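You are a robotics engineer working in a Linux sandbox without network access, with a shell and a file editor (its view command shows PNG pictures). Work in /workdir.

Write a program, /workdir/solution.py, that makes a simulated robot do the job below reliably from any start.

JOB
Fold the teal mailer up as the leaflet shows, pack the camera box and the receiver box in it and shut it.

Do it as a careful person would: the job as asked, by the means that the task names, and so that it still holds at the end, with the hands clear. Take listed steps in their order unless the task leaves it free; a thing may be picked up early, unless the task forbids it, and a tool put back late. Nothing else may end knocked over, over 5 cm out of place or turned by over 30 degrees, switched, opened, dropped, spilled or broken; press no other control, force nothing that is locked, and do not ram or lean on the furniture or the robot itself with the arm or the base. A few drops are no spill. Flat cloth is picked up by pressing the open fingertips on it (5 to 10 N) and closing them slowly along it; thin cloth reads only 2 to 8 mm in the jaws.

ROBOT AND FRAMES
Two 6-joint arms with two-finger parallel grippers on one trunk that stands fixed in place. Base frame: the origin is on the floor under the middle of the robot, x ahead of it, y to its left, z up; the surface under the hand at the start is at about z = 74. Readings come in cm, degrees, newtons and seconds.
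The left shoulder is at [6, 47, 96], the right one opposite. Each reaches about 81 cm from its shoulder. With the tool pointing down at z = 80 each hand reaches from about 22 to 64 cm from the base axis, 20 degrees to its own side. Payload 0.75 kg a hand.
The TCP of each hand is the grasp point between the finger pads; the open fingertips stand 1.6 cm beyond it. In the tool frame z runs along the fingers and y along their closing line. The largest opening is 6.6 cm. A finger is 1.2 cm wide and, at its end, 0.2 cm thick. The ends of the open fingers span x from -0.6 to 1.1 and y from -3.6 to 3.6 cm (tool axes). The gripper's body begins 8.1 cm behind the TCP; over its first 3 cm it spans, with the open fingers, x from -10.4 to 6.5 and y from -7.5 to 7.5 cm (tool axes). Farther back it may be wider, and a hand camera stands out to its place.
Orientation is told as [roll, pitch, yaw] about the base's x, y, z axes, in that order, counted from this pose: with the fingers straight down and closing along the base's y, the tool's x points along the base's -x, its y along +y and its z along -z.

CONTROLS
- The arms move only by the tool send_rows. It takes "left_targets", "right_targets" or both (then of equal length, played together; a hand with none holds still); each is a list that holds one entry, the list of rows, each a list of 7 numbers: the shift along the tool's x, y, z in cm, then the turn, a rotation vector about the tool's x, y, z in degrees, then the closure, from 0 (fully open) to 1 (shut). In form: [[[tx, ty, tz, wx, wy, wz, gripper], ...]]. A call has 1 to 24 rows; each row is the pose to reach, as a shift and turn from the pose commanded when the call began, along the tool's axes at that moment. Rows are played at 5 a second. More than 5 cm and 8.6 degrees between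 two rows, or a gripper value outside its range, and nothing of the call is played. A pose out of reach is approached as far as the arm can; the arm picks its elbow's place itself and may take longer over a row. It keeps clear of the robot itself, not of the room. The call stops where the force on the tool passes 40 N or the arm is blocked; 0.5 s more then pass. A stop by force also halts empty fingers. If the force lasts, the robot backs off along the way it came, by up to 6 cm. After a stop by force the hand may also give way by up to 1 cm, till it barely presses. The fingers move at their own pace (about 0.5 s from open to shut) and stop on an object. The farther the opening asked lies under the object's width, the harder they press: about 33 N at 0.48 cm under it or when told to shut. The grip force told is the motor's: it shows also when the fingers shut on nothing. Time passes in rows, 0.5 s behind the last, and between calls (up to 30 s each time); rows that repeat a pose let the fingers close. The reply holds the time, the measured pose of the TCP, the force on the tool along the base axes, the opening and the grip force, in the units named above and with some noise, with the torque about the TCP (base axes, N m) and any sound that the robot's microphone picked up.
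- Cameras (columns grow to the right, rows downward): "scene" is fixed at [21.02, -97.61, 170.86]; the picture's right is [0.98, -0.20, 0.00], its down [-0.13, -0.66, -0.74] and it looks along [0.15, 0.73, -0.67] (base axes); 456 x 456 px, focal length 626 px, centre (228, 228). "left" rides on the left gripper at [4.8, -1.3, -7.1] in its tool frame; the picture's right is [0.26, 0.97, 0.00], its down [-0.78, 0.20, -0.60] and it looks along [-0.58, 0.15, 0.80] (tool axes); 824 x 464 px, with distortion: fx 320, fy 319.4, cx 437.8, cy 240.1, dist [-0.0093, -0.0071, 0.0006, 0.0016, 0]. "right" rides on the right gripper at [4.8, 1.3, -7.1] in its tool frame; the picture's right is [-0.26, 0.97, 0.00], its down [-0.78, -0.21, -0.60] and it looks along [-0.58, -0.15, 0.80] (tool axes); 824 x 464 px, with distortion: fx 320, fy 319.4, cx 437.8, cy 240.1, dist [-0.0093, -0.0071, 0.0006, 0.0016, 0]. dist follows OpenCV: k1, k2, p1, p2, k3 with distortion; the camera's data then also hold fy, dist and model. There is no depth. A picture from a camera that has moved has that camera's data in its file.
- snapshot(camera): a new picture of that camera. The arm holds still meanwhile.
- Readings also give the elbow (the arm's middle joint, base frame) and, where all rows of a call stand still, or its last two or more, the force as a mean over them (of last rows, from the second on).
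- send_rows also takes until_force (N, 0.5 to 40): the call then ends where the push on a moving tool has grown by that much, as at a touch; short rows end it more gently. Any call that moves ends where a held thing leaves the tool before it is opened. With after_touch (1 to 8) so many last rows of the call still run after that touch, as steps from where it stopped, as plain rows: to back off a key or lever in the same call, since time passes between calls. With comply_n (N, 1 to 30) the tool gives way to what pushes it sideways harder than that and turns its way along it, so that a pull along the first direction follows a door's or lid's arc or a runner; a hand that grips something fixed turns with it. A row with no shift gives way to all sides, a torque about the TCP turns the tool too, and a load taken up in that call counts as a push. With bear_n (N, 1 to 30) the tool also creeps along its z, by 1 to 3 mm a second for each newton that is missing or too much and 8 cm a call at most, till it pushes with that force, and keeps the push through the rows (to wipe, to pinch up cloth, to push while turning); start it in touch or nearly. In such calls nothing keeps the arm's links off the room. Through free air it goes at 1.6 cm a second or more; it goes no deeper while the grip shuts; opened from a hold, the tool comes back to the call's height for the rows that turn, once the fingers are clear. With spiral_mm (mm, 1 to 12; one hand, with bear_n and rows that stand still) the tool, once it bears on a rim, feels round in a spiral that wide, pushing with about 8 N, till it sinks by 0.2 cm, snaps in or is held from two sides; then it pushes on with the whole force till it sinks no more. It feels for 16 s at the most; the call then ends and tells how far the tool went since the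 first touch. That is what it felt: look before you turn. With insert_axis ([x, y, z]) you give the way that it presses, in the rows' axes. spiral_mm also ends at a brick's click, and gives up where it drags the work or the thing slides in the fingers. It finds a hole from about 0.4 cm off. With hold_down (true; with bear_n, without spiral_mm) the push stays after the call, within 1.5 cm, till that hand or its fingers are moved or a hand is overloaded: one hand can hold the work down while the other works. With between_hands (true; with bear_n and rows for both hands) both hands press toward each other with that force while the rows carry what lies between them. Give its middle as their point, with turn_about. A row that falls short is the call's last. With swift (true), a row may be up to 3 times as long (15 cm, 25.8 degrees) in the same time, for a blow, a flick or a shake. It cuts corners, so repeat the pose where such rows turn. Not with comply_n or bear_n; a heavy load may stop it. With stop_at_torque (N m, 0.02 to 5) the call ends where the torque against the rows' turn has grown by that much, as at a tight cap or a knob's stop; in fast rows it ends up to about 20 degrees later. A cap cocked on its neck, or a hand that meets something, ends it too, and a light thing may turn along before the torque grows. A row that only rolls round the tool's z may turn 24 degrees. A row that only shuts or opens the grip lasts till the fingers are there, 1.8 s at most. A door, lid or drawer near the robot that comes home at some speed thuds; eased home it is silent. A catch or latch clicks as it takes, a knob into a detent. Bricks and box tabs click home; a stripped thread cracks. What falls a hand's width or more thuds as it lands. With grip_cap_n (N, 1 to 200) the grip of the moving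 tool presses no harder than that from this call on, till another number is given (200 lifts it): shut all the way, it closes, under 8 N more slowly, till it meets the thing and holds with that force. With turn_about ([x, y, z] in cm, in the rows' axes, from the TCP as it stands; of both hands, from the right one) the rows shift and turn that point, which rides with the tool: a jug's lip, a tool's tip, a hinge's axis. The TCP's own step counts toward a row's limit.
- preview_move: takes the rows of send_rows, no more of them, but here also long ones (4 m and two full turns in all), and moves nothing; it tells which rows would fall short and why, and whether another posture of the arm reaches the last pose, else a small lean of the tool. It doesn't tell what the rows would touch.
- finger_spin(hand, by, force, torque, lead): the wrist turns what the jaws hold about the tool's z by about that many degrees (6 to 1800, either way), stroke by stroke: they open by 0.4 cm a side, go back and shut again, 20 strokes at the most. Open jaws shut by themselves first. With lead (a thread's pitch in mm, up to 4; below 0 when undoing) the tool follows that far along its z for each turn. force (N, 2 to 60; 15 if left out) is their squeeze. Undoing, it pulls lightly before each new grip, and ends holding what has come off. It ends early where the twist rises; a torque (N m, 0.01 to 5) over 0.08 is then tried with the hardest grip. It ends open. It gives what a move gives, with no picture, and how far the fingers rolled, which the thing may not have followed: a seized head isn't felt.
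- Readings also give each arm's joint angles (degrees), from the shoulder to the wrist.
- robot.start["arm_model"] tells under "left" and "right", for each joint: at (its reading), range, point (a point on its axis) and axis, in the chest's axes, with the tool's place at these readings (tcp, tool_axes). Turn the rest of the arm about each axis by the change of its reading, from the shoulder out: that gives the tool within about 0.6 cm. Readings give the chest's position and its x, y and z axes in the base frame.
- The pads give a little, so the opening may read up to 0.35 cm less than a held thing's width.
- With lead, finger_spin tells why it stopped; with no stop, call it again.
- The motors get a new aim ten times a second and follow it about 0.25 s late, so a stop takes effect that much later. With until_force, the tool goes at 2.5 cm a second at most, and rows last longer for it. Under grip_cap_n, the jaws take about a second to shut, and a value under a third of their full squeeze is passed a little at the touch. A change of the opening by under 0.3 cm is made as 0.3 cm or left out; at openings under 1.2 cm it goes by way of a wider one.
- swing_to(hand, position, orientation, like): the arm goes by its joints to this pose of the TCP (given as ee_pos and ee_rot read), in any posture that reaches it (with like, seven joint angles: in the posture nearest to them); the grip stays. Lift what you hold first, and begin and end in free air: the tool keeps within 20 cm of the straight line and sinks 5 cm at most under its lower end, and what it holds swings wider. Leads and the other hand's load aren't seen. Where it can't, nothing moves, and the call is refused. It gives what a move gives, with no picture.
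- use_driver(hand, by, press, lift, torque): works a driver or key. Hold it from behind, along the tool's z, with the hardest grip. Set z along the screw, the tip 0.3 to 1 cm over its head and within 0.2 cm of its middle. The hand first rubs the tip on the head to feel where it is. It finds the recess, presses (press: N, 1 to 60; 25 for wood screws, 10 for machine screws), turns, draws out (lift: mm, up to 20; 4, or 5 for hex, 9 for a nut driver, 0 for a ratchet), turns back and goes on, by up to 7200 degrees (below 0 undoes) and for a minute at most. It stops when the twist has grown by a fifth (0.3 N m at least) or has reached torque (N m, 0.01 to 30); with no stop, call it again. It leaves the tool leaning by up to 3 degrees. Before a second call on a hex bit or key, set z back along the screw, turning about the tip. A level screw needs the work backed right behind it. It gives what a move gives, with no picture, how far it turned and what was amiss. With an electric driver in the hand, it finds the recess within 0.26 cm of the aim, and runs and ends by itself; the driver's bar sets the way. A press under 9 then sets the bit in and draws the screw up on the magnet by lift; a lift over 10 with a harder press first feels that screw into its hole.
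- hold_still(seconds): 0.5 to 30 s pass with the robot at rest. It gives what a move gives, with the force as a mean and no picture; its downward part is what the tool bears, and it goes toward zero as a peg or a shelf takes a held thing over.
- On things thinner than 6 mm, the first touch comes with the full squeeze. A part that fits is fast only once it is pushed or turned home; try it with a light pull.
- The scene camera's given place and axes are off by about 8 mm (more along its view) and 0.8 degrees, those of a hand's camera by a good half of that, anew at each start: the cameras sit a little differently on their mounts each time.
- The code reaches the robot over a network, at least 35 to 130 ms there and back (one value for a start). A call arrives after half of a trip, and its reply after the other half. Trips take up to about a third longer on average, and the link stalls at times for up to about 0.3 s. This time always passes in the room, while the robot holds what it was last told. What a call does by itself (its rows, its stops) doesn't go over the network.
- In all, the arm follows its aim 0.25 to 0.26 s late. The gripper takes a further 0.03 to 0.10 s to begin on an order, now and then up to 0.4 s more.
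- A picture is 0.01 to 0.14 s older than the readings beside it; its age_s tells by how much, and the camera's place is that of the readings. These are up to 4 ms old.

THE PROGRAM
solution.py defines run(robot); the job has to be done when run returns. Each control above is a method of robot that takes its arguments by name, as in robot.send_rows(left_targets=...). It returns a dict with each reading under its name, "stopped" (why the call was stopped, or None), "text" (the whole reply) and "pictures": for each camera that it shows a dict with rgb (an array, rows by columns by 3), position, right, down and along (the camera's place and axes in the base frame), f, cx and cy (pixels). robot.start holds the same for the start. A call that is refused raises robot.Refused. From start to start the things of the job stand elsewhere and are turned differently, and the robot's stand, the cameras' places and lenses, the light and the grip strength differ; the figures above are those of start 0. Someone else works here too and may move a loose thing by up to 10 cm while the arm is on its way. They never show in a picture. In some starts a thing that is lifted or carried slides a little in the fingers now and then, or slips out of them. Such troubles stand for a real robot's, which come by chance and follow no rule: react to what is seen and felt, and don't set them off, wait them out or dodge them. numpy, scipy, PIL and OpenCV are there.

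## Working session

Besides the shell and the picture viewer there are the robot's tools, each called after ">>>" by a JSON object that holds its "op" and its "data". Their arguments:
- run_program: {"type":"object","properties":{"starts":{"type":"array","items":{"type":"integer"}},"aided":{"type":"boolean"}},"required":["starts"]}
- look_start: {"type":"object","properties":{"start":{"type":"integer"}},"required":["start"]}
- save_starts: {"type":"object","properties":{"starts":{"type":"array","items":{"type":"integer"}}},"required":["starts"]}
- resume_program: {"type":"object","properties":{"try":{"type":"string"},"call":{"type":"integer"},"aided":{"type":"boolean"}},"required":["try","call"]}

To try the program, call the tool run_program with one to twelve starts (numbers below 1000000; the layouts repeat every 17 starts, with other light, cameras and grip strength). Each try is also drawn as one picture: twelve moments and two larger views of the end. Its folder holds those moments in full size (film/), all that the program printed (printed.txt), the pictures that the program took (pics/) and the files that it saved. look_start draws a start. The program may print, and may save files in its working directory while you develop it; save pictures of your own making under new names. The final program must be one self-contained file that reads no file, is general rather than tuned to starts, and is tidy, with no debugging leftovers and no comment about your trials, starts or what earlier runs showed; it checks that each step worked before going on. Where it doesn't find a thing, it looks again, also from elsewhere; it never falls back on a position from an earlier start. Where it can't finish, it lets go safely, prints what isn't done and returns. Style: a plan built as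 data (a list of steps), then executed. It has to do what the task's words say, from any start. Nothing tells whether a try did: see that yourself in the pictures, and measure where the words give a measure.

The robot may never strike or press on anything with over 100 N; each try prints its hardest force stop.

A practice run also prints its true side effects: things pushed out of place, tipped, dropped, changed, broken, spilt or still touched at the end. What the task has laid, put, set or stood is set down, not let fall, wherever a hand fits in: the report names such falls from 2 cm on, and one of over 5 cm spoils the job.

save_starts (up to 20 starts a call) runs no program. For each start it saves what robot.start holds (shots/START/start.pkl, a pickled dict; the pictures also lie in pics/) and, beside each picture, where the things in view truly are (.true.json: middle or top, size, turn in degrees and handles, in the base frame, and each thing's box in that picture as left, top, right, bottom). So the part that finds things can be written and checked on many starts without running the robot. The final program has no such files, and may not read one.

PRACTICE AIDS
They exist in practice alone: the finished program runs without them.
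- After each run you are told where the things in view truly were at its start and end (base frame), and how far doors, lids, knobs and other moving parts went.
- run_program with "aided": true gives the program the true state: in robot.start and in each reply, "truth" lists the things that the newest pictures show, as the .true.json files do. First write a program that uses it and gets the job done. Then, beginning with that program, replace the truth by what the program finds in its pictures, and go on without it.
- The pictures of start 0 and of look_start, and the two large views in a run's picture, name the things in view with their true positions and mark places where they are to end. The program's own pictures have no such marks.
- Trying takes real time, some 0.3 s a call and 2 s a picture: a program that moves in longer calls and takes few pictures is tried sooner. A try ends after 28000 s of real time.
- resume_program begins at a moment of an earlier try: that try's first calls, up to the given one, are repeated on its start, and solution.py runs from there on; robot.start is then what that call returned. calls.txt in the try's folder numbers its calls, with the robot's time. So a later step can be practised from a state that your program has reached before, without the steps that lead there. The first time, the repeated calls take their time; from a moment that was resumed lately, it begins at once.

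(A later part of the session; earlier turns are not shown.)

```bash
cd /workdir && for s in 20 26 21; do echo "== $s"; awk '/MARK s17/{f=1} f' runs/103_start$s/out.txt | cut -c1-260 | head -40; done
```

```text
== 20
MARK s17 call 477 t=973 Lo=90 Lt=93 Li=86 Ro=90 Rt=93 Ri=86 LFe=90 RFe=90 LBe=90 RBe=90 F=90 B=92 Lid=39 Lw=87 Rw=88
## 18 fold the tuck flap in and shut the lid
483 ridge l tip[0.2 8.9 6.7] e[-0.1 -0.   0.1] F[-1  7 21] w0.00/25 B=91 Lw=89 M=(39.3,0.0,74.1,0.0,0)
489 shut r tip[-2.9  6.5 17.2] e[-0.2  0.  -0.2] F[-5  2  2] w0.19/32 Rw=87 Lw=88 Lid=37
491 tuck r tip[-3.1  6.8 11.7] e[-0.2  0.3 -0.8] F[-7  4  3] w0.23/32 Ri=87 Rw=88 Lw=89 Lid=42 T=96 M=(39.7,-0.2,74.2,2.0,0)
491  l tip[0.3 8.8 6.7] e[-0.  -0.2  0.1] F[ 1  5 20] w0.00/25 
493 back r tip[-4.   6.8 14.2] e[ 0.2  0.3 -0.2] F[ 6 -2 -1] w0.19/32 Lid=43 T=58 M=(39.6,-0.3,74.3,1.0,1)
494 out r tip[-4.2 11.5 14.1] e[-0.   0.  -0.3] F[ 4 -3 -7] w1.48/0 B=90 Lw=88 Lid=42 M=(39.6,-0.3,74.1,1.0,0)
498 look [40.  -0.4  1.3] d [ 0.4 -0.1  0.3] n 222 s [0.] F=89/90 B=89/90 Lid=43/42 T=56/57 LFe=99/90 LBe=86/90 Lw=89/88 Lo=95/90 Lt=89/93 Li=90/86 RFe=97/90 RBe=85/90 Rw=87/88 Ro=92/90 Rt=88/93 Ri=90/87 0.2s
504 push 43 60 r tip[-1.6 -1.9 14.2] e[-0.   0.1 -0. ] F[ 1 -1  4] w6.57/0 Lw=89 Lid=41 T=63
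504  l tip[0.1 9.  6.7] e[-0.1 -0.4  0.1] F[ 0  4 19] w0.00/25 
505 push 44 75 r tip[-1.8 -1.9 13.4] e[-0.   0.1 -0.1] F[  8 -10   1] w5.81/1 Lid=43 T=76
505  l tip[0.1 9.  6.7] e[-0.1 -0.4  0.1] F[ 0  3 19] w0.00/25 
506 push 46 90 r tip[-2.2 -1.9 12.5] e[-0.1  0.  -0.1] F[  6 -10   1] w4.86/1 Lid=45 T=87 M=(39.6,-0.4,74.1,1.0,0)
506  l tip[0.1 9.  6.7] e[-0.1 -0.4  0.1] F[ 0  3 19] w0.00/25 
507 push 48 105 r tip[-2.3 -1.9 12.1] e[-0.   0.1  0.2] F[ 3 -8  2] w3.76/2 Lid=47 T=98
507  l tip[0.1 9.  6.7] e[-0.1 -0.4  0.1] F[ 1  3 20] w0.00/26 
   NOTE 508 stopped in row 4 (right hand) : the held thing left the tool; the commanded pose is now the measured one
   STOP 508 stopped in row 4 (right hand): the held thing left the tool; the commanded pose is now the measured one
RETRY Trouble at 'fold the tuck flap in and shut the lid': a move was cut short: stopped in row 4 (right hand): the held thing left the tool; the commanded pose is now the measured one.
520 look [40.8 -0.7 -1.5] d [ 0.4 -0.2 -0.5] n 468 s [0. 0.] F=88/90 B=90/90 Lid=43/43 T=-9/61 LFe=102/90 LBe=86/90 Lw=32/88 Lo=94/90 Lt=88/93 Li=90/86 RFe=103/90 RBe=86/90 Rw=30/88 Ro=93/90 Rt=86/93 Ri=90/87 1.3s
526 ridge l tip[0.2 9.  6.7] e[-0.1  0.   0.1] F[-7 10 20] w0.00/25 Lid=43 T=61 M=(40.4,-0.6,74.1,-2.0,0)
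531 shut r tip[-3.4  6.5 16.7] e[-0.   0.  -0.1] F[-2  2  2] w0.00/25 Lid=42
RETRY Trouble at 'fold the tuck flap in and shut the lid': the fingers missed the card.
543 look [40.6 -1.6 -1.6] d [ 0.4 -0.2  0.4] n 447 s [0. 0.] F=88/90 B=90/90 Lid=41/40 LFe=106/90 LBe=86/90 Lw=8/87 Lo=94/90 Lt=87/93 Li=90/86 RFe=107/90 RBe=86/90 Rw=35/88 Ro=93/90 Rt=85/93 Ri=90/87 1.4s
548 ridge l tip[0.2 9.  6.7] e[-0.1  0.1  0.1] F[-5  8 21] w0.00/25 Lid=39 M=(40.2,-1.5,74.1,-2.0,0)
552 shut r tip[-3.3  6.8 16.7] e[ 0.1  0.3 -0.2] F[-5  6  3] w0.00/25 Rw=81 Lw=84 Lid=26 T=74 M=(40.2,-1.5,74.2,-2.0,0)
RETRY Trouble at 'fold the tuck flap in and shut the lid': the fingers missed the card.
EXC gave up
== 26
MARK s17 call 499 t=998 Lo=90 Lt=93 Li=86 Ro=90 Rt=94 Ri=86 LFe=90 RFe=90 LBe=90 RBe=90 F=90 B=89 Lid=40 Lw=87 Rw=88
## 18 fold the tuck flap in and shut the lid
505 ridge l tip[0.2 8.9 6.7] e[-0.1 -0.1  0.1] F[-6 10 21] w0.00/26 B=91 Lw=89 Lid=39 M=(39.6,0.2,74.1,-1.0,0)
511 shut r tip[-2.3  6.7 17.6] e[ 0.   0.2 -0.2] F[-3  3  4] w0.17/33 Rw=87 Lw=88 Lid=34 M=(39.6,0.1,74.1,-1.0,0)
513 tuck r tip[-3.   7.  11.9] e[-0.1  0.5 -0.6] F[-10   7   8] w0.20/33 Rw=88 Lw=89 Lid=43 T=96 M=(40.2,0.0,74.1,2.0,0)
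513  l tip[0.3 8.8 6.7] e[-0.  -0.2  0.1] F[ 0  5 21] w0.00/26 
515 back r tip[-3.9  6.9 14.1] e[ 0.3  0.4 -0.3] F[4 1 0] w0.17/33 B=88 Lid=46 T=54 M=(40.1,-0.1,74.2,1.0,1)
516 out r tip[-4.2 11.6 14.2] e[ 0.1  0.1 -0.3] F[ 3 -2 -7] w1.49/0 B=89 Lw=88 Lid=42 M=(40.1,-0.1,74.1,1.0,0)
520 look [40.2 -0.1  1.3] d [0.2 0.  0.3] n 224 s [0.] F=88/90 B=89/90 Lid=42/41 T=56/54 LFe=99/90 LBe=84/90 Lw=87/89 Lo=93/90 Lt=90/93 Li=90/86 RFe=99/90 RBe=84/90 Rw=85/88 Ro=92/90 Rt=91/94 Ri=90/86 0.2s
526 push 43 60 r tip[-1.6 -1.7 14. ] e[-0.   0.2 -0.2] F[-4  5  3] w6.57/1 B=90 Lw=89 T=69 M=(40.0,-0.1,74.1,2.0,0)
526  l tip[0.1 9.1 6.8] e[-0.  -0.3  0.1] F[ 0  4 20] w0.00/26 
527 push 44 75 r tip[-1.9 -1.8 13.4] e[-0.1  0.2 -0.1] F[ 5 -9  1] w5.78/0 Lid=44 T=79
527  l tip[0.1 9.1 6.8] e[-0.  -0.3  0.1] F[ 1  4 20] w0.00/25 
528 push 46 90 r tip[-2.2 -1.8 12.4] e[-0.1  0.2 -0.2] F[ 5 -9  1] w4.85/1 Lid=47 T=93
528  l tip[0.1 9.  6.8] e[-0.  -0.3  0.1] F[ 2  4 20] w0.00/26 
529 push 48 105 r tip[-2.3 -1.8 11.7] e[-0.   0.2 -0.2] F[ 4 -9  1] w3.76/1 B=89 Lid=50 T=107 M=(40.1,-0.1,74.1,2.0,0)
529  l tip[0.1 9.  6.8] e[-0.  -0.3  0.1] F[ 1  4 20] w0.00/26 
   NOTE 530 stopped in row 4 (right hand) : the held thing left the tool; the commanded pose is now the measured one
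   STOP 530 stopped in row 4 (right hand): the held thing left the tool; the commanded pose is now the measured one
RETRY Trouble at 'fold the tuck flap in and shut the lid': a move was cut short: stopped in row 4 (right hand): the held thing left the tool; the commanded pose is now the measured one.
542 look [41.2 -0.4 -1.6] d [ 0.1  0.1 -0.6] n 483 s [0. 0.] F=89/90 B=89/90 Lid=43/42 T=6/67 LFe=101/90 LBe=83/90 Lw=31/88 Lo=91/90 Lt=89/93 Li=90/86 RFe=105/90 RBe=83/90 Rw=30/88 Ro=90/90 Rt=89/94 Ri=90/86 1.4s
548 ridge l tip[0.2 8.9 6.7] e[-0.1 -0.   0.1] F[-2  6 22] w0.00/26 B=90 Lid=42 T=67 M=(41.1,-0.6,74.1,-1.0,0)
553 shut r tip[-4.1  6.4 16.3] e[-0.1 -0.1 -0.2] F[-4  2  2] w0.00/24 Lid=41
RETRY Trouble at 'fold the tuck flap in and shut the lid': the fingers missed the card.
565 look [41.1 -1.  -1.5] d [ 0.2  0.1 -0.5] n 481 s [0. 0.] F=89/90 B=89/90 Lid=42/42 T=-0/67 LFe=104/90 LBe=83/90 Lw=28/88 Lo=90/90 Lt=87/93 Li=90/86 RFe=109/90 RBe=84/90 Rw=34/88 Ro=91/90 Rt=88/94 Ri=90/86 1.3s
570 ridge l tip[0.2 8.9 6.8] e[-0.1 -0.1  0.1] F[-3  8 21] w0.00/26 Lid=42 M=(41.0,-1.2,74.1,-1.0,0)
576 shut r tip[-3.7  6.5 16.5] e[-0.   0.  -0.3] F[-3  2  2] w0.00/26 Lid=40 M=(41.0,-1.3,74.1,-1.0,0)
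RETRY Trouble at 'fold the tuck flap in and shut the lid': the fingers missed the card.
EXC gave up
== 21
MARK s17 call 445 t=958 Lo=90 Lt=90 Li=89 Ro=90 Rt=94 Ri=86 LFe=90 RFe=90 LBe=90 RBe=90 F=90 B=92 Lid=39 Lw=87 Rw=88
## 18 fold the tuck flap in and shut the lid
451 ridge l tip[0.3 8.9 6.6] e[-0.  -0.1 -0. ] F[-4  9 21] w0.00/18 B=91 Lw=89
457 shut r tip[-3.4  6.6 16.8] e[-0.1  0.1 -0.2] F[-6  5  4] w0.20/24 Lid=40 M=(39.8,-0.5,74.1,0.0,0)
459 tuck r tip[-3.1  6.9 11.9] e[-0.1  0.4 -0.6] F[-11   7   7] w0.25/24 Lid=44 T=96 M=(40.3,-0.6,74.1,3.0,0)
459  l tip[0.4 8.8 6.6] e[ 0.1 -0.2 -0. ] F[ 1  3 19] w0.00/19 
461 back r tip[-3.9  6.8 14.1] e[ 0.4  0.3 -0.3] F[ 5 -1 -1] w0.20/24 T=56 M=(40.3,-0.7,74.2,3.0,1)
462 out r tip[-4.1 11.4 14.1] e[ 0.1 -0.1 -0.3] F[ 5 -2 -8] w1.51/0 B=90 Lw=88 Lid=43 M=(40.3,-0.7,74.1,3.0,0)
466 look [40.5 -0.3  3.2] d [0.2 0.4 0.2] n 220 s [0.] F=108/90 B=89/90 Lid=44/42 T=55/56 LFe=92/90 LBe=86/90 Lw=93/89 Lo=88/90 Lt=92/90 Li=90/89 RFe=91/90 RBe=85/90 Rw=91/88 Ro=91/90 Rt=89/94 Ri=90/86 0.2s
472 push 43 60 r tip[-1.4 -1.8 14.4] e[0.1 0.1 0.2] F[ 3 -3  3] w6.58/0 Lw=89 Lid=42 T=59
472  l tip[0.2 9.  6.6] e[ 0.  -0.3 -0. ] F[ 1  3 20] w0.00/19 
473 push 44 75 r tip[-1.9 -1.9 13.3] e[-0.   0.1 -0.2] F[ 7 -9  0] w5.77/1 Lid=45 T=75
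473  l tip[0.2 9.  6.6] e[ 0.  -0.3 -0.1] F[ 2  2 20] w0.00/19 
474 push 46 90 r tip[-2.3 -1.9 12.5] e[-0.2  0.1 -0.1] F[ 1 -5 -1] w4.82/1 Lid=47 T=89
474  l tip[0.2 9.  6.6] e[ 0.  -0.3 -0.1] F[ 2  2 19] w0.00/19 
475 push 48 105 r tip[-2.4 -1.9 11.7] e[-0.1  0.1 -0.2] F[ 4 -9  2] w3.81/2 Lid=50 T=104
475  l tip[0.2 9.  6.6] e[ 0.  -0.3 -0.1] F[ 2  4 20] w0.00/19 
476 push 52 116 r tip[-2.3 -1.9 11.2] e[0.1 0.1 0.1] F[ 1 -6  1] w3.33/1 B=89 Lid=52 T=117
476  l tip[0.3 8.9 6.6] e[ 0.1 -0.3 -0. ] F[ 3  2 20] w0.00/18 
477 push 57 116 r tip[-2.5 -1.8 10.6] e[0.3 0.2 0.1] F[  4 -10   0] w3.33/2 Lid=54 T=120
477  l tip[0.3 8.9 6.6] e[ 0.1 -0.3 -0. ] F[ 2  3 20] w0.00/20 
478 push 62 115 r tip[-2.7 -1.8 10. ] e[0.4 0.2 0.3] F[-1 -3  5] w3.33/2 Lid=58
478  l tip[0.3 8.9 6.6] e[ 0.1 -0.3 -0. ] F[ 3  3 19] w0.00/19 
479 push 69 110 r tip[-3.2 -1.8  8.7] e[0.4 0.2 0.1] F[-1 -3  6] w3.42/3 B=90 Lid=66 T=118 M=(40.3,-0.8,74.1,3.0,0)
479  l tip[0.3 8.9 6.6] e[ 0.1 -0.3 -0. ] F[ 2  2 20] w0.00/19 
480 off r tip[-4.9 -1.2  8.1] e[ 0.4  0.7 -0.3] F[-1  7  3] w6.61/0 B=91 Lid=68 T=104
481 press r tip[-5.4 -1.3  7. ] e[ 0.3  0.7 -0.5] F[-3  7  3] w6.61/0 Lid=81 Rw=89 T=98
482 press r tip[-5.6 -1.3  5.9] e[ 0.3  0.7 -0.5] F[-6  9 10] w6.61/0 F=89 Lt=91 Rt=93 Lid=91 T=88
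483 press r tip[-5.6 -1.3  5.9] e[ 0.4  0.7 -0.5] F[-3  5 20] w6.58/0 Lid=92
485 off  
490 look [40.4 -0.5  3.2] d [0.1 0.3 0.2] n 401 s [0. 0.] F=111/89 B=90/91 Lid=102/92 T=90/88 LFe=94/90 LBe=86/90 Lw=93/89 Lo=89/90 Lt=92/91 Li=90/89 RFe=93/90 RBe=85/90 Rw=91/89 Ro=89/90 Rt=89/93 Ri=90/86 0.3s
MARK s18 call 490 t=1053 Lo=90 Lt=91 Li=89 Ro=90 Rt=93 Ri=86 LFe=90 RFe=90 LBe=90 RBe=90 F=89 B=91 Lid=92 T=88 Lw=89 Rw=89
```

```bash
cd /workdir && cat src/a_base.py && cat src/d_job.py
```

```text
"""Fold the teal mailer, pack the camera box and the receiver box in it and shut it.

Lengths are in cm, angles in degrees, forces in newtons.  The mailer frame has its origin on the
table under the middle of the mailer's floor, X toward the lid, Y to the left and Z up.
"""
from collections import namedtuple
from contextlib import suppress

import cv2
import numpy as np
from scipy import ndimage
from scipy.spatial.transform import Rotation

TABLE = 74.0
LEFT, RIGHT = 1, -1
EX, EY, EZ = np.eye(3)


class Trouble(Exception):
    """A move or a look did not go as planned."""


# ---------------------------------------------------------------------------------- geometry

def turn(vector):
    return Rotation.from_rotvec(vector, degrees=True).as_matrix()


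def turn_vector(matrix):
    return Rotation.from_matrix(matrix).as_rotvec(degrees=True)


def axis_turn(axis, angle):
    c, s = np.cos(np.radians(angle)), np.sin(np.radians(angle))
    i, j = (axis + 1) % 3, (axis + 2) % 3
    matrix = np.eye(3)
    matrix[i, i], matrix[i, j], matrix[j, i], matrix[j, j] = c, -s, s, c
    return matrix


def rx(angle):
    return axis_turn(0, angle)


def ry(angle):
    return axis_turn(1, angle)


def rz(angle):
    return axis_turn(2, angle)


def cos(angle):
    return np.cos(np.radians(angle))


def sin(angle):
    return np.sin(np.radians(angle))


def bearing(vector):
    return np.degrees(np.arctan2(vector[1], vector[0]))


def wrap(angle, period=360):
    return (angle + period / 2) % period - period / 2


def vec(*values):
    return np.array(values, float)


def between(table, key):
    """The values of a table of {key: values}, interpolated at this key."""
    return np.array([np.interp(key, list(table), column) for column in zip(*table.values())])


def robust_fit(residuals, x, mean, spread, scale, rounds=4):
    """Gauss-Newton with Cauchy weights and a Gaussian prior; returns the fit and its spread."""
    x, prior = np.array(x, float), np.diag(1 / np.asarray(spread, float) ** 2)
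    for _ in range(rounds):
        r = residuals(x)
        jacobian = np.array([(residuals(x + d) - r) / 0.01 for d in 0.01 * np.eye(len(x))]).T
        weighted = jacobian / (scale ** 2 + r ** 2)[:, None]
        normal = weighted.T @ jacobian + prior
        x -= np.linalg.solve(normal, weighted.T @ r + prior @ (x - mean))
    return x, np.sqrt(np.diag(np.linalg.inv(normal)))


# -------------------------------------------------------------------------------------- arms

FINGERS_DOWN = np.diag([-1.0, 1.0, -1.0])
FLANGE = np.array([[0.0, 0.0, 1.0], [0.0, 1.0, 0.0], [-1.0, 0.0, 0.0]])
UPPER_ARM, ELBOW_OFFSET, FOREARM, HAND = 30.594, 11.31, 30.0, 20.0
JOINT_RANGE = np.array([[-175, 175], [-104, 70], [2, 178], [-175, 175], [-105, 126], [-175, 175]])
JOINT_STIFFNESS = vec(66, 210, 210, 40, 150, 10)      # N m per radian
OPEN = 6.6
TIP = vec(0.22, 0, 1.57)                              # between the fingertips, in the tool frame

# A goal for a hand: the tool's point `tip` goes to `point`, with these axes and this opening,
# while the hand pushes with the force `push`.
Goal = namedtuple("Goal", "point axes opening tip push", defaults=(None, TIP, np.zeros(3)))


def tool(heading, lean=0, spin=0):
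    """Tool axes with the fingers pointing `lean` off straight down, toward `heading`."""
    return rz(heading) @ ry(-lean) @ FINGERS_DOWN @ rz(spin)


class Arm:
    """Kinematics of one arm, with its calibration and a model of its soft, sticky joints."""

    def __init__(self, side, start):
        self.side, self.name = side, "left" if side == LEFT else "right"
        self.shoulder = np.array(start["chest position"], float) + vec(6, 47 * side, 0)
        axes = Rotation.from_euler("xyz", start[self.name + "_ee_rot"], degrees=True).as_matrix() @ FINGERS_DOWN
        camera = start["pictures"][self.name]
        self.mount = (axes.T @ np.subtract(camera["position"], start[self.name + "_ee_pos"]),
                      axes.T @ np.array([camera["right"], camera["down"], camera["along"]], float).T)
        self.offsets, self.shift, self.tool_shift = np.zeros(6), np.zeros(3), np.zeros(3)
        self.camera_error = np.zeros(6)
        self.trim, self.slack = np.zeros(6), np.zeros(6)
        self.opening, self.push = OPEN, np.zeros(3)
        self.joints = self.rounding = self.width = self.grip = self.aim = self.command = None

    def chain(self, q):
        """Points on the six joint axes, their directions, and the pose of the tool."""
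        waist = rz(-self.side * q[0])
        elbow = self.shoulder + waist @ ry(q[1] + ELBOW_OFFSET) @ EZ * UPPER_ARM
        forearm = waist @ ry(q[1] + q[2] - 90)
        wrist = elbow + forearm[:, 0] * FOREARM
        rolled = forearm @ rx(-self.side * q[3])
        axes = rolled @ ry(q[4]) @ rx(-self.side * q[5]) @ FLANGE
        points = np.array([self.shoulder, self.shoulder, elbow, wrist, wrist, wrist])
        directions = np.array([-self.side * EZ, waist[:, 1], waist[:, 1], -self.side * forearm[:, 0],
                               rolled[:, 1], -self.side * axes[:, 2]])
        return points, directions, (wrist + HAND * axes[:, 2], axes)

    def read_pose(self, q):
        """The tool's pose as the robot reckons it from its joints."""
        return self.chain(q)[2]

    def true_pose(self, q):
        point, axes = self.read_pose(q + self.offsets)
        return point + self.shift + axes @ self.tool_shift, axes

    def true_mount(self):
        return self.mount[0] + self.camera_error[:3], turn(self.camera_error[3:]) @ self.mount[1]

    def camera_pose(self, q):
        (point, axes), (offset, facing) = self.true_pose(q), self.true_mount()
        return point + axes @ offset, axes @ facing

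    def solve(self, point, axes):
        """The joint readings that truly put the tool at this pose."""
        return self.invert(point - self.shift - axes @ self.tool_shift, axes) - self.offsets

    def invert(self, point, axes):
        """The inverse of read_pose, for the posture with the elbow up and the wrist bent down."""
        reach = point - HAND * axes[:, 2] - self.shoulder
        length = np.linalg.norm(reach)
        if length > UPPER_ARM + FOREARM - 0.6:
            raise Trouble("a pose is out of the %s arm's reach" % self.name)
        lift = np.arccos((UPPER_ARM ** 2 + length ** 2 - FOREARM ** 2) / (2 * UPPER_ARM * length))
        bend = np.arccos((UPPER_ARM ** 2 + FOREARM ** 2 - length ** 2) / (2 * UPPER_ARM * FOREARM))
        q1 = np.degrees(np.arccos(reach[2] / length) - lift) - ELBOW_OFFSET
        q2 = 180 - np.degrees(bend) + ELBOW_OFFSET
        wrist = (rz(bearing(reach)) @ ry(q1 + q2 - 90)).T @ axes @ FLANGE.T
        u, v, w = Rotation.from_matrix(wrist).as_euler("XYX", degrees=True)
        return vec(-self.side * bearing(reach), q1, q2, -self.side * u, v, -self.side * w)

    def command_for(self, q, push):
        """The pose to command so that the joints come to q against sag, friction and the push."""
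        points, directions, (point, axes) = self.chain(q)
        lever = np.cross(point - 10 * axes[:, 2] - points, -EZ)
        weight = (lever * directions).sum(1)
        sag = vec(0, 0.025, 0.004, 0, 0, 0) * weight
        friction = vec(0.13, 0.08, 0.33, 0.17, 0.18, 0.05) + vec(0, 0.014, 0, 0, 0, 0) * abs(weight)
        torque = (np.cross(point + TIP[2] * axes[:, 2] - points, push) * directions).sum(1) / 100
        self.slack = np.clip(self.slack + (q - self.aim) / 0.15, -1, 1)
        self.aim, self.push = q, push
        lead = np.degrees(torque / JOINT_STIFFNESS) + friction * self.slack - sag + self.trim
        return self.read_pose(q + lead)

    def at(self, tip=TIP):
        """Where a point of the tool truly is."""
        point, axes = self.true_pose(self.joints)
        return point + self.rounding + axes @ tip

    def aimed(self, tip=TIP):
        """The goal that the hand was last sent to."""
        point, axes = self.true_pose(self.aim)
        return Goal(point + axes @ tip, axes, self.opening, tip, self.push)


class Body:
    """Both arms: turns goals in the base frame into rows and plays them."""
    clicks = 0

    def __init__(self, robot):
        self.robot = robot
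        self.arms = {side: Arm(side, robot.start) for side in (LEFT, RIGHT)}
        self.take(robot.start)
        self.restart()

    def take(self, reply):
        self.reply = reply
        self.clicks += str(reply.get("heard")).count("click")
        for arm in self.arms.values():
            arm.joints = np.delete(np.array(reply[arm.name + "_joint angles"], float), 2)
            arm.rounding = reply[arm.name + "_ee_pos"] - arm.read_pose(arm.joints)[0]
            arm.width, arm.grip = reply[arm.name + "_gripper_width"], reply[arm.name + "_finger_force"]

    def restart(self):
        """Go on from where the arms are, as the robot does after a stop."""
        for arm in self.arms.values():
            arm.aim, arm.push, arm.trim = arm.joints, np.zeros(3), np.zeros(6)
            arm.command = arm.read_pose(arm.joints)

    def anchor(self, arm):
        """Give the hand an absolute command, so that the commanded pose is known exactly."""
        arm.command = point, axes = arm.command_for(arm.aim, np.zeros(3))
        angles = Rotation.from_matrix(axes @ FINGERS_DOWN).as_euler("xyz", degrees=True)
        try:
            self.take(self.robot.swing_to(hand=arm.name, position=point.tolist(), orientation=angles.tolist(),
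                                          like=np.insert(arm.aim, 2, 0).tolist()))
        except self.robot.Refused:
            self.restart()

    def play(self, paths, **options):
        """Play equally long lists of (joints, opening, push), one for each moving arm."""
        for first in range(0, len(next(iter(paths.values()))), 24):
            targets = {}
            for arm, path in paths.items():
                origin, axes = arm.command
                rows = []
                for q, arm.opening, push in path[first:first + 24]:
                    arm.command = arm.command_for(q, push)
                    rows.append([*(axes.T @ (arm.command[0] - origin)).tolist(),
                                 *turn_vector(axes.T @ arm.command[1]).tolist(),
                                 float(np.clip(1 - arm.opening / OPEN, 0, 1))])
                targets[arm.name + "_targets"] = [rows]
            try:
                self.take(self.robot.send_rows(**targets, **options))
            except self.robot.Refused as refusal:
                self.restart()
                raise Trouble("a move was refused: %s" % refusal)
            short = [key for key, value in self.reply.items() if "out of reach" in key and value]
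            if self.reply["stopped"] or short:
                self.restart()
                raise Trouble("a move was cut short: %s" % (self.reply["stopped"] or short[0]))

    @staticmethod
    def trace(arm, goals, step, swing):
        """Rows that lead the tool through the goals in straight lines."""
        q, opening, push, path = arm.aim, arm.opening, arm.push, []
        for goal in goals:
            point, axes = arm.true_pose(q)
            point = point + axes @ goal.tip
            twist = turn_vector(axes.T @ goal.axes)
            width = opening if goal.opening is None else goal.opening
            count = 1 + int(max(np.linalg.norm(goal.point - point) / step, np.linalg.norm(twist) / swing,
                                np.linalg.norm(goal.push - push) / 4) - 1e-3)
            for k in np.arange(1, count + 1) / count:
                turned = axes @ turn(k * twist)
                q = arm.solve(point + k * (goal.point - point) - turned @ goal.tip, turned)
                path.append((q, opening + k * (width - opening), push + k * (goal.push - push)))
            opening, push = width, goal.push
        return path

    def move(self, plans, step=2.0, swing=5.0, dwell=0, **options):
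        """Lead each arm in `plans` through its list of goals."""
        paths = {arm: self.trace(arm, goals, step, swing) for arm, goals in plans.items()}
        count = max(map(len, paths.values())) + dwell
        self.play({arm: path + path[-1:] * (count - len(path)) for arm, path in paths.items()}, **options)

    def sweep(self, targets, opening=None):
        """Take each arm to its target joints along a straight line in joint space."""
        def rows_needed(arm, q):
            poses = [arm.read_pose(arm.aim + k * (q - arm.aim)) for k in np.linspace(0, 1, 9)]
            return max(max(np.linalg.norm(b[0] - a[0]) / 3.2, np.linalg.norm(turn_vector(a[1].T @ b[1])) / 6.5)
                       for a, b in zip(poses, poses[1:])) * 8

        for arm in targets:
            arm.trim = np.zeros(6)
        count = 1 + int(max(rows_needed(arm, q) for arm, q in targets.items()))
        self.play({arm: [(arm.aim + k / count * (q - arm.aim), arm.opening if opening is None else opening,
                          np.zeros(3)) for k in range(1, count + 1)] for arm, q in targets.items()})

    def settle(self, *arms, within=0.12):
        """Trim away what is left between aim and reading; for hands in free air only."""
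        for _ in range(3):
            off = [arm for arm in arms if np.linalg.norm(arm.at() - arm.aimed().point) > within]
            if not off:
                break
            for arm in off:
                lack = arm.aim - arm.joints
                way = np.where(np.abs(lack) > 0.08, np.sign(lack), arm.slack)
                arm.trim, arm.slack = np.clip(arm.trim + 0.9 * lack * (way == arm.slack), -1, 1), way
            self.play({arm: [(arm.aim, arm.opening, arm.push)] for arm in off})
        for arm in arms:
            arm.trim = np.zeros(6)


# ------------------------------------------------------------------------- moving and looking

REST = vec(25, -30, 122, 0, 88, 0)
LOOK = vec(48, -10, 105, 0, 68, 0)
SURVEY = [vec(21, 26, 95, 21, 61, -116), vec(17, 16, 130, 80, 63, -43), vec(57, -10, 135, -50, 40, -12),
          vec(62, 44, 57, -11, 84, 33), vec(69, 27, 81, -15, 57, 113), vec(46, 5, 113, 2, 66, -29)]


def goal(point, axes, opening=None, tip=TIP, push=(0, 0, 0)):
    return Goal(np.array(point, float), axes, opening, np.array(tip, float), np.array(push, float))


def lowest_tip(axes, y=0.0):
    """The end of the fingertip at `y` on the closing line that touches the table first."""
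    return TIP + vec(-0.5 * np.clip(axes[2, 0] / 0.05, -1, 1), y, 0)


class Worker:
    """Moves and looks.  Goals are written for the left hand in the mailer frame, and are
    mirrored for the right hand."""

    def __init__(self, robot):
        self.robot, self.body = robot, Body(robot)
        self.arms = self.body.arms
        self.mailer = self.scene_error = None

    def placed(self, side, local):
        mirror, axes = np.diag([1.0, side, 1.0]), self.mailer.axes
        return Goal(self.mailer.to_base(mirror @ local.point), axes @ mirror @ local.axes @ mirror,
                    local.opening, mirror @ local.tip, axes @ mirror @ local.push)

    def both(self, plans, **options):
        self.body.move({self.arms[side]: [self.placed(side, g) for g in goals] for side, goals in plans.items()},
                       **options)

    def go(self, side, *goals, **options):
        self.both({side: goals}, **options)

    def tip_at(self, side, tip=TIP):
        mirror = vec(1, side, 1)
        return mirror * self.mailer.from_base(self.arms[side].at(mirror * tip))

    def approach(self, goals, above=6.0):
        """Bring each hand in `goals` through free air over its goal, and down to it exactly."""
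        targets = {self.arms[side]: self.placed(side, local) for side, local in goals.items()}
        opening = next(iter(goals.values())).opening
        self.body.sweep({arm: arm.solve(g.point + above * EZ - g.axes @ g.tip, g.axes)
                         for arm, g in targets.items()}, opening)
        self.body.move({arm: [g] for arm, g in targets.items()}, dwell=1)
        self.body.settle(*targets)

    def rise(self, *sides, by=(0, 0, 7), opening=None):
        """Ease off any push, then move the hands by a step in the mailer frame."""
        eased = {self.arms[side]: self.arms[side].aimed()._replace(push=np.zeros(3)) for side in sides}
        self.body.move({arm: [g, g._replace(point=g.point + self.mailer.axes @ (vec(1, arm.side, 1) * by),
                                            opening=opening)] for arm, g in eased.items()})

    def rest(self, *sides):
        self.body.sweep({self.arms[side]: REST for side in sides or self.arms})

    def hand_view(self, side):
        arm = self.arms[side]
        return View(self.robot.snapshot(camera=arm.name)["pictures"][arm.name], arm)

    def scene_view(self):
        view = View(self.robot.snapshot(camera="scene")["pictures"]["scene"])
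        if self.scene_error is not None:
            view.origin, view.axes = view.moved(self.scene_error)
        return view

    def let_go(self):
        """Set down or release whatever the hands hold, and draw them back into free air."""
        for arm in self.arms.values():
            if arm.width > 3 and arm.grip > 12:
                with suppress(Trouble):
                    held = arm.aimed()
                    self.body.move({arm: [held._replace(point=vec(*held.point[:2], TABLE + 0.5))]}, until_force=15)
        for arm in self.arms.values():
            now = arm.aimed()._replace(push=np.zeros(3), opening=OPEN if arm.width > 2 else 2)
            back = now.point - 5 * now.axes[:, 2]
            for point in (now.point, back, vec(*back[:2], max(back[2], TABLE + 14))):
                with suppress(Trouble):
                    self.body.move({arm: [now._replace(point=point)]}, dwell=2)
            self.body.anchor(arm)

    def look(self, *sides, unsure=()):
        """Update the mailer's state from the hand cameras, as the hands stand."""
        self.robot.hold_still(seconds=0.5)
        self.views = [self.hand_view(side) for side in sides or self.arms]
        mailer = self.mailer
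        for _ in range(3 if unsure else 1):
            mailer, support = track(self.views, mailer, unsure)
        if support < 70 * len(self.views):
            mailer, support = track(self.views + [self.scene_view()], self.mailer, unsure, steps=(6, 4, 2, 1, 0.5))
        if support >= 70 * len(self.views):
            self.mailer = mailer
        return support

    def inspect(self, unsure=()):
        """Draw both hands back and look at the mailer from either side."""
        for joints in (LOOK, REST):
            self.body.sweep({arm: joints for arm in self.arms.values()}, OPEN)
            if self.look(unsure=unsure) >= 140:
                return
        raise Trouble("the mailer does not look as it should")

    def confirm(self, complaint):
        """Make sure that the last look showed nothing of the mailer where it should not be."""
        if max(stray_share(view, self.mailer) for view in self.views) > 0.04:
            raise Trouble(complaint)

    def survey(self):
        """Find the flat blank, and use it as the target to calibrate arms and cameras."""
        for arm in self.arms.values():
            self.body.anchor(arm)
        self.rest()
        self.scene_error = None
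        place, share = find_blank(self.scene_view())
        self.mailer, shots = Mailer(place), {}
        for side, arm in self.arms.items():
            shots[arm] = []
            for joints in SURVEY:
                self.body.sweep({arm: joints}, OPEN)
                self.robot.hold_still(seconds=0.5)
                view = self.hand_view(side)
                rough = Mailer(find_blank(view, place, 6, 10)[0])
                shots[arm].append((view, locate_camera(view, rough)[1]))
            self.rest(side)
        scene = self.scene_view()
        if np.abs((find_blank(scene)[0] - place) / (1, 1, 4)).max() > 1:
            raise Trouble("the mailer moved while the cameras were being calibrated")
        error = calibrate(shots, self.mailer)
        self.note("cal %.2f share %.2f %s" % (error, share, [[0 if m is None else len(m.owners) for _, m in own] for own in shots.values()]))
        if error > 1.5 or min(sum(matches is not None for _, matches in own) for own in shots.values()) < 3:
            raise Trouble("the pictures of the flat mailer do not agree")
        self.scene_error = locate_camera(scene, self.mailer)[0]
```

```bash
cd /workdir && cat src/e_fold.py && cat src/h_plan.py
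```

```text
# ------------------------------------------------------------------------------------ folding

WALL_FOLDS = {
    "back": (1, -32, ((0, 70, 105, 140), (58, 14, -35, -76)), (8.4, 5, tool(-90, 15, -90)), (0, 18.5, tool(-90, 18, -90))),
    "front": (-1, 38, ((0, 15, 30, 50, 75, 100, 125, 145, 162), (73, 78, 75, 60, 30, -5, -25, -42, -50)),
              (-8.4, 5, tool(-90, 15, -90)), (0, 18.5, tool(-90, 18, -90))),
}
ENDS = {"back": 1, "front": -1}
EAR_PUSH = {-45: (-108, 52, 0), 20: (-100, 52, 0), 90: (-78, 52, 0), 145: (-70, 54, -10)}
EAR_GRIPS = {"back": {90: (35, 90)}, "front": {0: (0, -90), 55: (-18, -90), 105: (-18, -90), 143: (3, -90)}}
INNER_PUSH = {82: (60, -0.5, -80, 34), 108: (80, -0.3, -78, 33), 160: (84, 0.3, -77, 35), 180: (72, 0.3, -77, 35)}
HOOK = tool(-90, 10, -90)
ON_FLAP = (0, 18.5, tool(-90, 15, 0))
ON_FLOOR = (-1.5, 5.3, tool(0, 10, 180))


class Folder(Worker):

    def press(self, goals, force=10, opening=0):
        """Pin the card to the table with the fingertips, at (x, y, axes) for each side."""
        down = {side: goal((x, y, CARD), axes, opening, lowest_tip(axes)) for side, (x, y, axes) in goals.items()}
        self.approach({side: g._replace(point=g.point + 1.2 * EZ) for side, g in down.items()})
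        self.body.move({self.arms[side]: [self.placed(side, g), self.placed(side, g._replace(push=-force * EZ))]
                        for side, g in down.items()}, step=0.5)

    def hook(self, side, x, y, length, angle, force=9, axes=HOOK):
        """Raise a flap that lies flat with its edge at y, while the other hand holds the blank: set
        a fingertip on the table, push it against the edge and follow the edge's arc."""
        pad = lowest_tip(axes, np.sign(axes[1, 1]) * OPEN / 2)
        edge = vec(x, y, 0.05)

        def at(point, push=(0, 0, 0)):
            return goal(point, axes, OPEN, pad, push)

        start = edge + 0.6 * EY
        self.approach({side: at(start + EZ)})
        self.go(side, at(start), at(start, -3 * EZ), step=0.4, dwell=1)
        edge[2] = self.tip_at(side, pad)[2]
        self.go(side, at(edge, -2 * EZ - force * EY), at(edge, -force * EY), step=0.15, dwell=2)
        self.note("at", side, pad)
        self.go(side, *[at(edge + length * (rx(a) @ EY - EY), -force * (1 - max(a - 25, 0) / 80) * rx(a) @ EY)
                        for a in np.arange(angle, 0, -17 / length)[::-1]])
        self.note("arc", side, pad)

    def slide(self, place, force=8):
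        """Pin both outer walls, not too near the robot, and slide the blank to a new place."""
        def upright(side):
            reach = self.mailer.to_base((x, side * y, 0)) - self.arms[side].shoulder
            lean = np.degrees(np.arcsin(np.clip((np.hypot(*reach[:2]) - 53) / 20, 0, 0.7)))
            return tool(side * (bearing(reach) - self.mailer.place[2]), lean, side * bearing(reach) + twist)

        start, way = self.mailer.place, place - self.mailer.place
        x, y, twist = -2.5, 13.5, 55
        if not self.mailer.folds["back"]:
            x, twist = np.clip((28 - start[0] + y * abs(sin(start[2]))) / cos(start[2]), x, 4.5), 10
        self.press({side: (x, y, upright(side)) for side in self.arms}, force)
        paths = {side: [] for side in self.arms}
        for share in np.linspace(0, 1, 3 + int(max(np.hypot(*way[:2]) / 0.7, abs(way[2]) / 2.5))):
            self.mailer.place = start + share * way
            for side, path in paths.items():
                axes = upright(side)
                path.append(self.placed(side, goal((x, y, CARD), axes, 0, lowest_tip(axes), -force * EZ)))
        for path in paths.values():
            for k in range(1, len(path)):
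                heading = path[k].point - path[k - 1].point
                path[k] = path[k]._replace(push=path[k].push + 0.6 * force * heading / (np.linalg.norm(heading) + 0.01))
        self.body.move({self.arms[side]: path for side, path in paths.items()}, dwell=1)
        self.note("slid", LEFT)
        self.note("slid", RIGHT)
        self.rise(LEFT, RIGHT)

    def shift_tray(self, place):
        """Take the tray by its front wall and draw it to a new place."""
        def gripping(height, opening):
            return goal((-5.65, 4, height), tool(-90, 12, 0), opening)

        side = LEFT if self.mailer.place[1] > 0 else RIGHT
        self.approach({side: gripping(8, 5)})
        self.go(side, gripping(4, 5), gripping(4, 0.8), gripping(4, 0), step=1, dwell=3)
        self.note("grip", side)
        self.check_pinch(side)
        self.mailer.place = vec(*place)
        self.go(side, gripping(4, 0), step=1, swing=3, dwell=1)
        self.go(side, gripping(4, 3), gripping(11, 3), step=1.5)
        self.note("shifted", side)

    def check_pinch(self, *sides):
        if any(self.arms[side].width < 0.08 for side in sides):
            raise Trouble("the fingers missed the card")

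    def hold(self, side, x, y, axes, force=12, opening=0):
        self.press({side: (x, y, axes)}, force, opening)

    def fold_wall(self, side, wall):
        """Pinch an ear of the front or back wall and crease the wall far over by it, so that it
        springs back to upright."""
        end, slant, ear_path, holder, steady = WALL_FOLDS[wall]
        hinge = vec(5.65 * end, 0, CARD / 2)

        def pinching(angle, opening=0.0, back=0.0):
            self.mailer.folds.update({wall: min(angle, 147), (wall + " ear", side): np.interp(angle, *ear_path)})
            ear = ry(-end * angle) @ rx(np.interp(angle, *ear_path))
            axes = ear @ rz(slant) @ tool(-90, 90, -90)
            point = hinge + ry(-end * angle) @ vec(3 * end, 9, 0) + 2.2 * ear[:, 1]
            return goal(point - back * axes[:, 2], axes, opening, TIP + max(opening - 0.8, 0) / 2 * EY)

        def scooping(y, z):
            axes = pinching(0).axes
            return goal((8.8 * end, y, z), axes, OPEN, lowest_tip(axes, OPEN / 2))

        self.hold(-side, *holder)
        self.hook(side, 8.4 * end, 14.15, 5.15, 45)
        self.rise(side, by=(0, 2.5, 0))
        self.go(side, scooping(15.3, 1.5), scooping(15.3, 0.55), dwell=1)
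        self.note("low", side, scooping(0, 0).tip)
        self.go(side, scooping(13.8, 0.6), scooping(11.9, 0.9), step=0.5)
        self.note("in", side, scooping(0, 0).tip)
        self.go(side, pinching(0, OPEN), step=0.5, dwell=1)
        self.go(side, pinching(0, 0.8), pinching(0), step=0.4, dwell=2)
        self.note("shut", side)
        self.check_pinch(side)
        self.rise(-side)
        self.hold(-side, *steady, force=8)
        self.go(side, *[pinching(a) for a in range(5, 161, 5)], dwell=1)
        self.robot.hold_still(seconds=30)
        self.note("held", side)
        self.go(side, *[pinching(a) for a in range(155, 94, -5)], dwell=1)
        self.note("back", side)
        self.go(side, pinching(95)._replace(opening=2.5), pinching(90, back=7)._replace(opening=2.5))
        self.note("off", side)
        self.rise(-side)

    def on_ear(self, side, wall, wall_angle, angle, reach, height):
        """A point on a standing ear, and the ear's axes."""
        end = ENDS[wall]
        standing = ry(-end * wall_angle)
        ear = standing @ rx(angle)
        return vec(5.65 * end, 0, CARD / 2) + standing @ vec(height * end, 9, 0) + reach * ear[:, 1], ear

    def push_ear(self, side, wall="back", most=145):
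        """Push an ear far round with the shut fingers, so that it springs back to square."""
        def pushing(angle, back=0.0):
            self.mailer.folds[wall + " ear", side] = max(angle, rests)
            point, ear = self.on_ear(side, wall, self.mailer.folds[wall], angle, 4.0, 1.7)
            axes = tool(*between(EAR_PUSH, angle))
            return goal(point - 0.5 * ear[:, 2] - back * axes[:, 2], axes, 0)

        rests = self.mailer.folds[wall + " ear", side]
        first = min(rests, 60) - 35
        self.approach({side: pushing(first, 5)}, above=1.5)
        self.go(side, *[pushing(a) for a in np.arange(most, first - 1, -10)[::-1]], dwell=1)
        self.note("ear", side)
        self.robot.hold_still(seconds=8)
        rests = 86
        self.go(side, *[pushing(a) for a in range(most - 10, 59, -10)], pushing(60, 6))
        self.note("off")

    def square_ear(self, side, wall, most=90):
        """Pinch a standing ear, crease it by turning the hand, and leave it square with its wall upright."""
        def pinching(wall_angle, angle, opening=0.0, back=0.0):
            self.mailer.folds.update({wall: wall_angle, (wall + " ear", side): angle})
            point, ear = self.on_ear(side, wall, wall_angle, angle, 3.2, 3.6)
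            lean, spin = between(EAR_GRIPS[wall], angle)
            axes = ear @ rz(ENDS[wall] * (lean - 90)) @ tool(-90, 90, spin)
            return goal(point - back * axes[:, 2], axes, opening)

        standing, first = self.mailer.folds[wall], self.mailer.folds[wall + " ear", side]
        self.approach({side: pinching(standing, first, 5, 4)}, above=3)
        self.go(side, pinching(standing, first, 5), pinching(standing, first, 0.8), pinching(standing, first), step=1, dwell=2)
        self.note("shut", side)
        self.check_pinch(side)
        if most > 90:
            self.go(side, *[pinching(86, a) for a in np.arange(most, first, -10)[::-1]], dwell=1)
            self.note("over", side)
            self.robot.hold_still(seconds=8)
            self.go(side, *[pinching(86, a) for a in range(most - 10, 90, -10)])
        self.go(side, pinching(93, 92), dwell=2)
        self.note("square", side)
        self.go(side, pinching(92, 92, 2), pinching(88, 88, 2.5, 6))
        self.note("off")

    def on_wall(self, side, outer, top, inner, reach):
        """The point on the inner wall's face at `reach` from its crease, with the wall so bent."""
        self.mailer.folds.update({("outer", side): outer, ("top", side): top, ("inner", side): inner})
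        return (vec(0, 9.33, CARD / 2) + rx(outer) @ (6.3 * EY + rx(top) @ (0.67 * EY + rx(inner) @ vec(0, reach, -CARD / 2))))[1:]

    def roll_wall(self, side):
        """Raise a side wall and bend its inner half over the ears, while the other hand holds the floor.
        The finger pushes close to the creases, so that the narrow top of the wall turns first."""
        def scoop(y, z, push=(0, 0, 0), opening=OPEN):
            high = np.clip((z - 2) / 5, 0, 1)
            return goal((ON_FLOOR[0] - 2.3 * high, y, z), tool(-90 + 5 * high, 46 + 8 * high, 90), opening, TIP - opening / 2 * EY, push)

        self.hook(side, ON_FLOOR[0], 22.43, 6.8, 54, 10, tool(-90, 10, 90))
        self.rise(side, by=(0, 3, 0))
        self.on_wall(side, 0, 4, 6, 0)
        self.approach({side: scoop(23.2, 0.6)}, above=3)
        self.note("off", side, TIP - OPEN / 2 * EY)
        self.go(side, scoop(21.6, 0.8), step=0.4, dwell=1)
        self.note("under", side, TIP - OPEN / 2 * EY)
        if self.tip_at(side, TIP - OPEN / 2 * EY)[1] > 22.2:
            raise Trouble("the finger did not get under the side wall")
        for point in ((21.2, 1.8), (20.4, 3.1), (19.2, 4.4)):
            self.go(side, scoop(*point), step=0.6, dwell=1)
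            self.note("lift", side, TIP - OPEN / 2 * EY)
        for bent, push in (((30, 8, 20, 3.2), 2), ((50, 5, 18, 2.3), 2), ((72, 3, 16, 1.6), 3), ((90, 3, 16, 1.3), 3),
                           ((90, 20, 22, 1.3), 6), ((90, 40, 22, 1.4), 6), ((90, 52, 22, 1.8), 5), ((90, 60, 22, 2.4), 4)):
            self.go(side, scoop(*self.on_wall(side, *bent), push * rx(sum(bent[:3])) @ EZ), step=0.6, dwell=1)
            self.note("bend", side, TIP - OPEN / 2 * EY)
        self.go(side, scoop(*self.on_wall(side, *bent), push * rx(sum(bent[:3])) @ EZ, 0), step=0.6, dwell=3)
        self.note("shut", side)

    def lock_wall(self, side):
        """Push the inner wall home with the far hand, and press the ridge down until the tabs click."""
        def pushing(bend, reach=5.2, push=0, down=0):
            top, x, heading, lean = between(INNER_PUSH, bend)
            y, z = self.on_wall(side, 90, top, bend - top, reach)
            return goal((x, -y, z), tool(heading, lean, 180 + heading), 0, push=(0, -push, -down))

        def backing(y, z, inward=0, down=0):
            return goal((0.8, y, z), tool(-85, 62, -40), 4.6, TIP + (-0.5, 2.3, 0), (0, -inward, -down))

        clicks = self.body.clicks
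        self.rise(-side, by=(0, 0.5, 10))
        over = pushing(82, 3.2)
        self.go(-side, over._replace(point=over.point + 1.5 * EZ), over, pushing(97, 3.5), step=1, dwell=1)
        self.note("over", -side)
        self.rise(side, by=(0, 9, 3))
        self.note("left", side)
        self.approach({side: backing(14, 5.3)}, above=2)
        self.go(side, backing(9.5, 5.3), step=0.7, dwell=1)
        self.note("back", side)
        self.go(-side, pushing(102, 4.4), *[pushing(bend) for bend in range(110, 151, 10)], step=0.7, dwell=1)
        self.note("push", -side)
        for bend, force in ((163, 3), (170, 5), (175, 6), (178, 7), (180, 9), (180, 12)):
            self.both({-side: [pushing(bend, push=force, down=-force / 4)], side: [backing(9.5, 5.2, force + 2, force / 4)]},
                      step=0.4, dwell=1)
            self.note("home", -side)
            if self.tip_at(-side)[1] < -8.25:
                break
        if np.linalg.norm(self.tip_at(-side)[:2] - (0.3, -8.6)) > 1:
            raise Trouble("the inner wall did not go home")
        for z, force in ((4.8, 4), (4.4, 10), (4.2, 15), (4.1, 20), (4.1, 24)):
            self.both({-side: [pushing(180, 9.6 - z, push=5, down=1)], side: [backing(9.5, z, 5, force)]}, step=0.4, dwell=2)
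            self.note("press", side)
            if force >= 20 and self.body.clicks >= clicks + 2:
                break
        self.both({-side: [pushing(180, 5.4)], side: [backing(9.5, 4.2, 0, 14)]})
        self.go(-side, pushing(150), step=0.6, dwell=1)
        self.note("free", -side)
        self.go(side, backing(9.5, 5.2), backing(11, 6))
        self.note("off")
        self.rise(-side, by=(-1, 3, 9))
        self.rise(side, by=(0, 5, 5))
        self.note("clear")
        if self.body.clicks < clicks + 2:
            raise Trouble("the side wall's tabs did not click")

    def note(self, *a):
        pass


# ----------------------------------------------------------------------------------- the plan

ATTEMPTS = 3


class Job(Closer):

    def lies_at(self, place):
        return np.abs((self.mailer.place - place) / (1.5, 1.5, 6)).max() < 1

    def lay(self, place):
        if not self.lies_at(place):
            self.slide(place)
            self.inspect()
        if not self.lies_at(place):
            raise Trouble("the mailer did not slide to its place")

    def raise_wall(self, wall):
        self.fold_wall(LEFT, wall)
        ears = {(wall + " ear", side): range(-40, 40, 5) for side in self.arms}
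        self.inspect({wall: range(0, 110, 5), **ears})
        if self.mailer.folds[wall] < 60:
            raise Trouble("the %s wall did not stay up" % wall)
        self.mailer.folds[wall] = {"back": 82, "front": 90}[wall]

    def fold_ears(self, side):
        self.mailer.folds.update(front=88, back=82)
        self.hold(-side, *ON_FLAP, 12, OPEN)
        self.square_ear(side, "front", 143)
        self.rest(side)
        self.push_ear(side)
        self.square_ear(side, "back")
        self.rest(side)
        self.rise(-side, by=(0, 0, 10))
        self.rest(-side)
        self.inspect()

    def close_side(self, side):
        if not self.lies_at((37.5, 0, 0)):
            self.place_tray((37.5, 0, 0))
        self.mailer.folds.update(front=88, back=84)
        self.hold(-side, *ON_FLOOR)
        self.roll_wall(side)
        self.lock_wall(side)
        self.mailer.folds.update({(name, side): 90 for name in SIDE_WALL + EARS})
        self.inspect()

    def place_tray(self, place):
        self.mailer.folds["front"] = 89
        self.shift_tray(place)
        self.inspect()
        if not self.lies_at(place):
            raise Trouble("the tray did not come to its place")

    def fold_wings(self):
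        self.enter_wings()
        self.inspect()
        self.confirm("the wings did not stay in the tray")

    def shut_lid(self):
        if self.mailer.folds["lid"] < 30:
            self.fold_wings()
        self.hold_ridge(LEFT)
        self.crease_tuck(RIGHT)
        self.rise(RIGHT, by=(-2, 8, 6))
        self.body.sweep({self.arms[RIGHT]: LOOK}, OPEN)
        self.mailer.folds.update(lid=44, tuck=56)
        self.look(RIGHT)
        self.enter_tuck(RIGHT)
        self.mailer.folds.update(lid=90, tuck=90)
        self.inspect()
        self.confirm("the lid did not stay shut")

    def carry_out(self, step):
        """Try a step until it has worked; after a failed attempt, let go and look again."""
        for attempt in range(ATTEMPTS):
            try:
                if attempt and self.scene_error is not None:
                    self.inspect({name: range(0, 91, 15) for name in step.loose})
                step.action(self, *step.arguments)
                return True
            except Trouble as trouble:
                print("Trouble at '%s': %s." % (step.what, trouble))
                self.let_go()
        return False


# A step: what it does, the method that does it, and the panels that a failed attempt leaves anywhere.
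Step = namedtuple("Step", "what action arguments loose", defaults=((), ()))
PLAN = [
    Step("find the flat mailer", Job.survey),
    Step("set the camera box aside", Job.park, ["camera box"]),
    Step("set the receiver box aside", Job.park, ["receiver box"]),
    Step("look at the mailer", Job.inspect),
    Step("lay the mailer square", Job.lay, [(30, 0, 0)]),
    Step("fold the back wall up", Job.raise_wall, ["back"]),
    Step("slide the mailer out", Job.lay, [(41, 0, 0)]),
    Step("fold the front wall up", Job.raise_wall, ["front"]),
    Step("slide the mailer back", Job.lay, [(37.5, 0, 0)]),
    Step("fold the left ears in", Job.fold_ears, [LEFT]),
    Step("fold the right ears in", Job.fold_ears, [RIGHT]),
    Step("roll the left wall over its ears", Job.close_side, [LEFT], [(name, LEFT) for name in SIDE_WALL]),
    Step("roll the right wall over its ears", Job.close_side, [RIGHT], [(name, RIGHT) for name in SIDE_WALL]),
    Step("set the tray square", Job.place_tray, [(40, 0, 0)]),
    Step("pack the camera box", Job.pack, ["camera box"]),
    Step("pack the receiver box", Job.pack, ["receiver box"]),
    Step("look at the tray", Job.inspect),
    Step("fold the lid's wings in", Job.fold_wings, [], LID_FLAPS),
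    Step("fold the tuck flap in and shut the lid", Job.shut_lid, [], LID_FLAPS),
]


def run(robot):
    job = Job(robot)
    for index, step in enumerate(PLAN):
        if not job.carry_out(step):
            print("Not done: %s." % "; ".join(left.what for left in PLAN[index:]))
            return
    print("The mailer is folded, packed and shut.")
```

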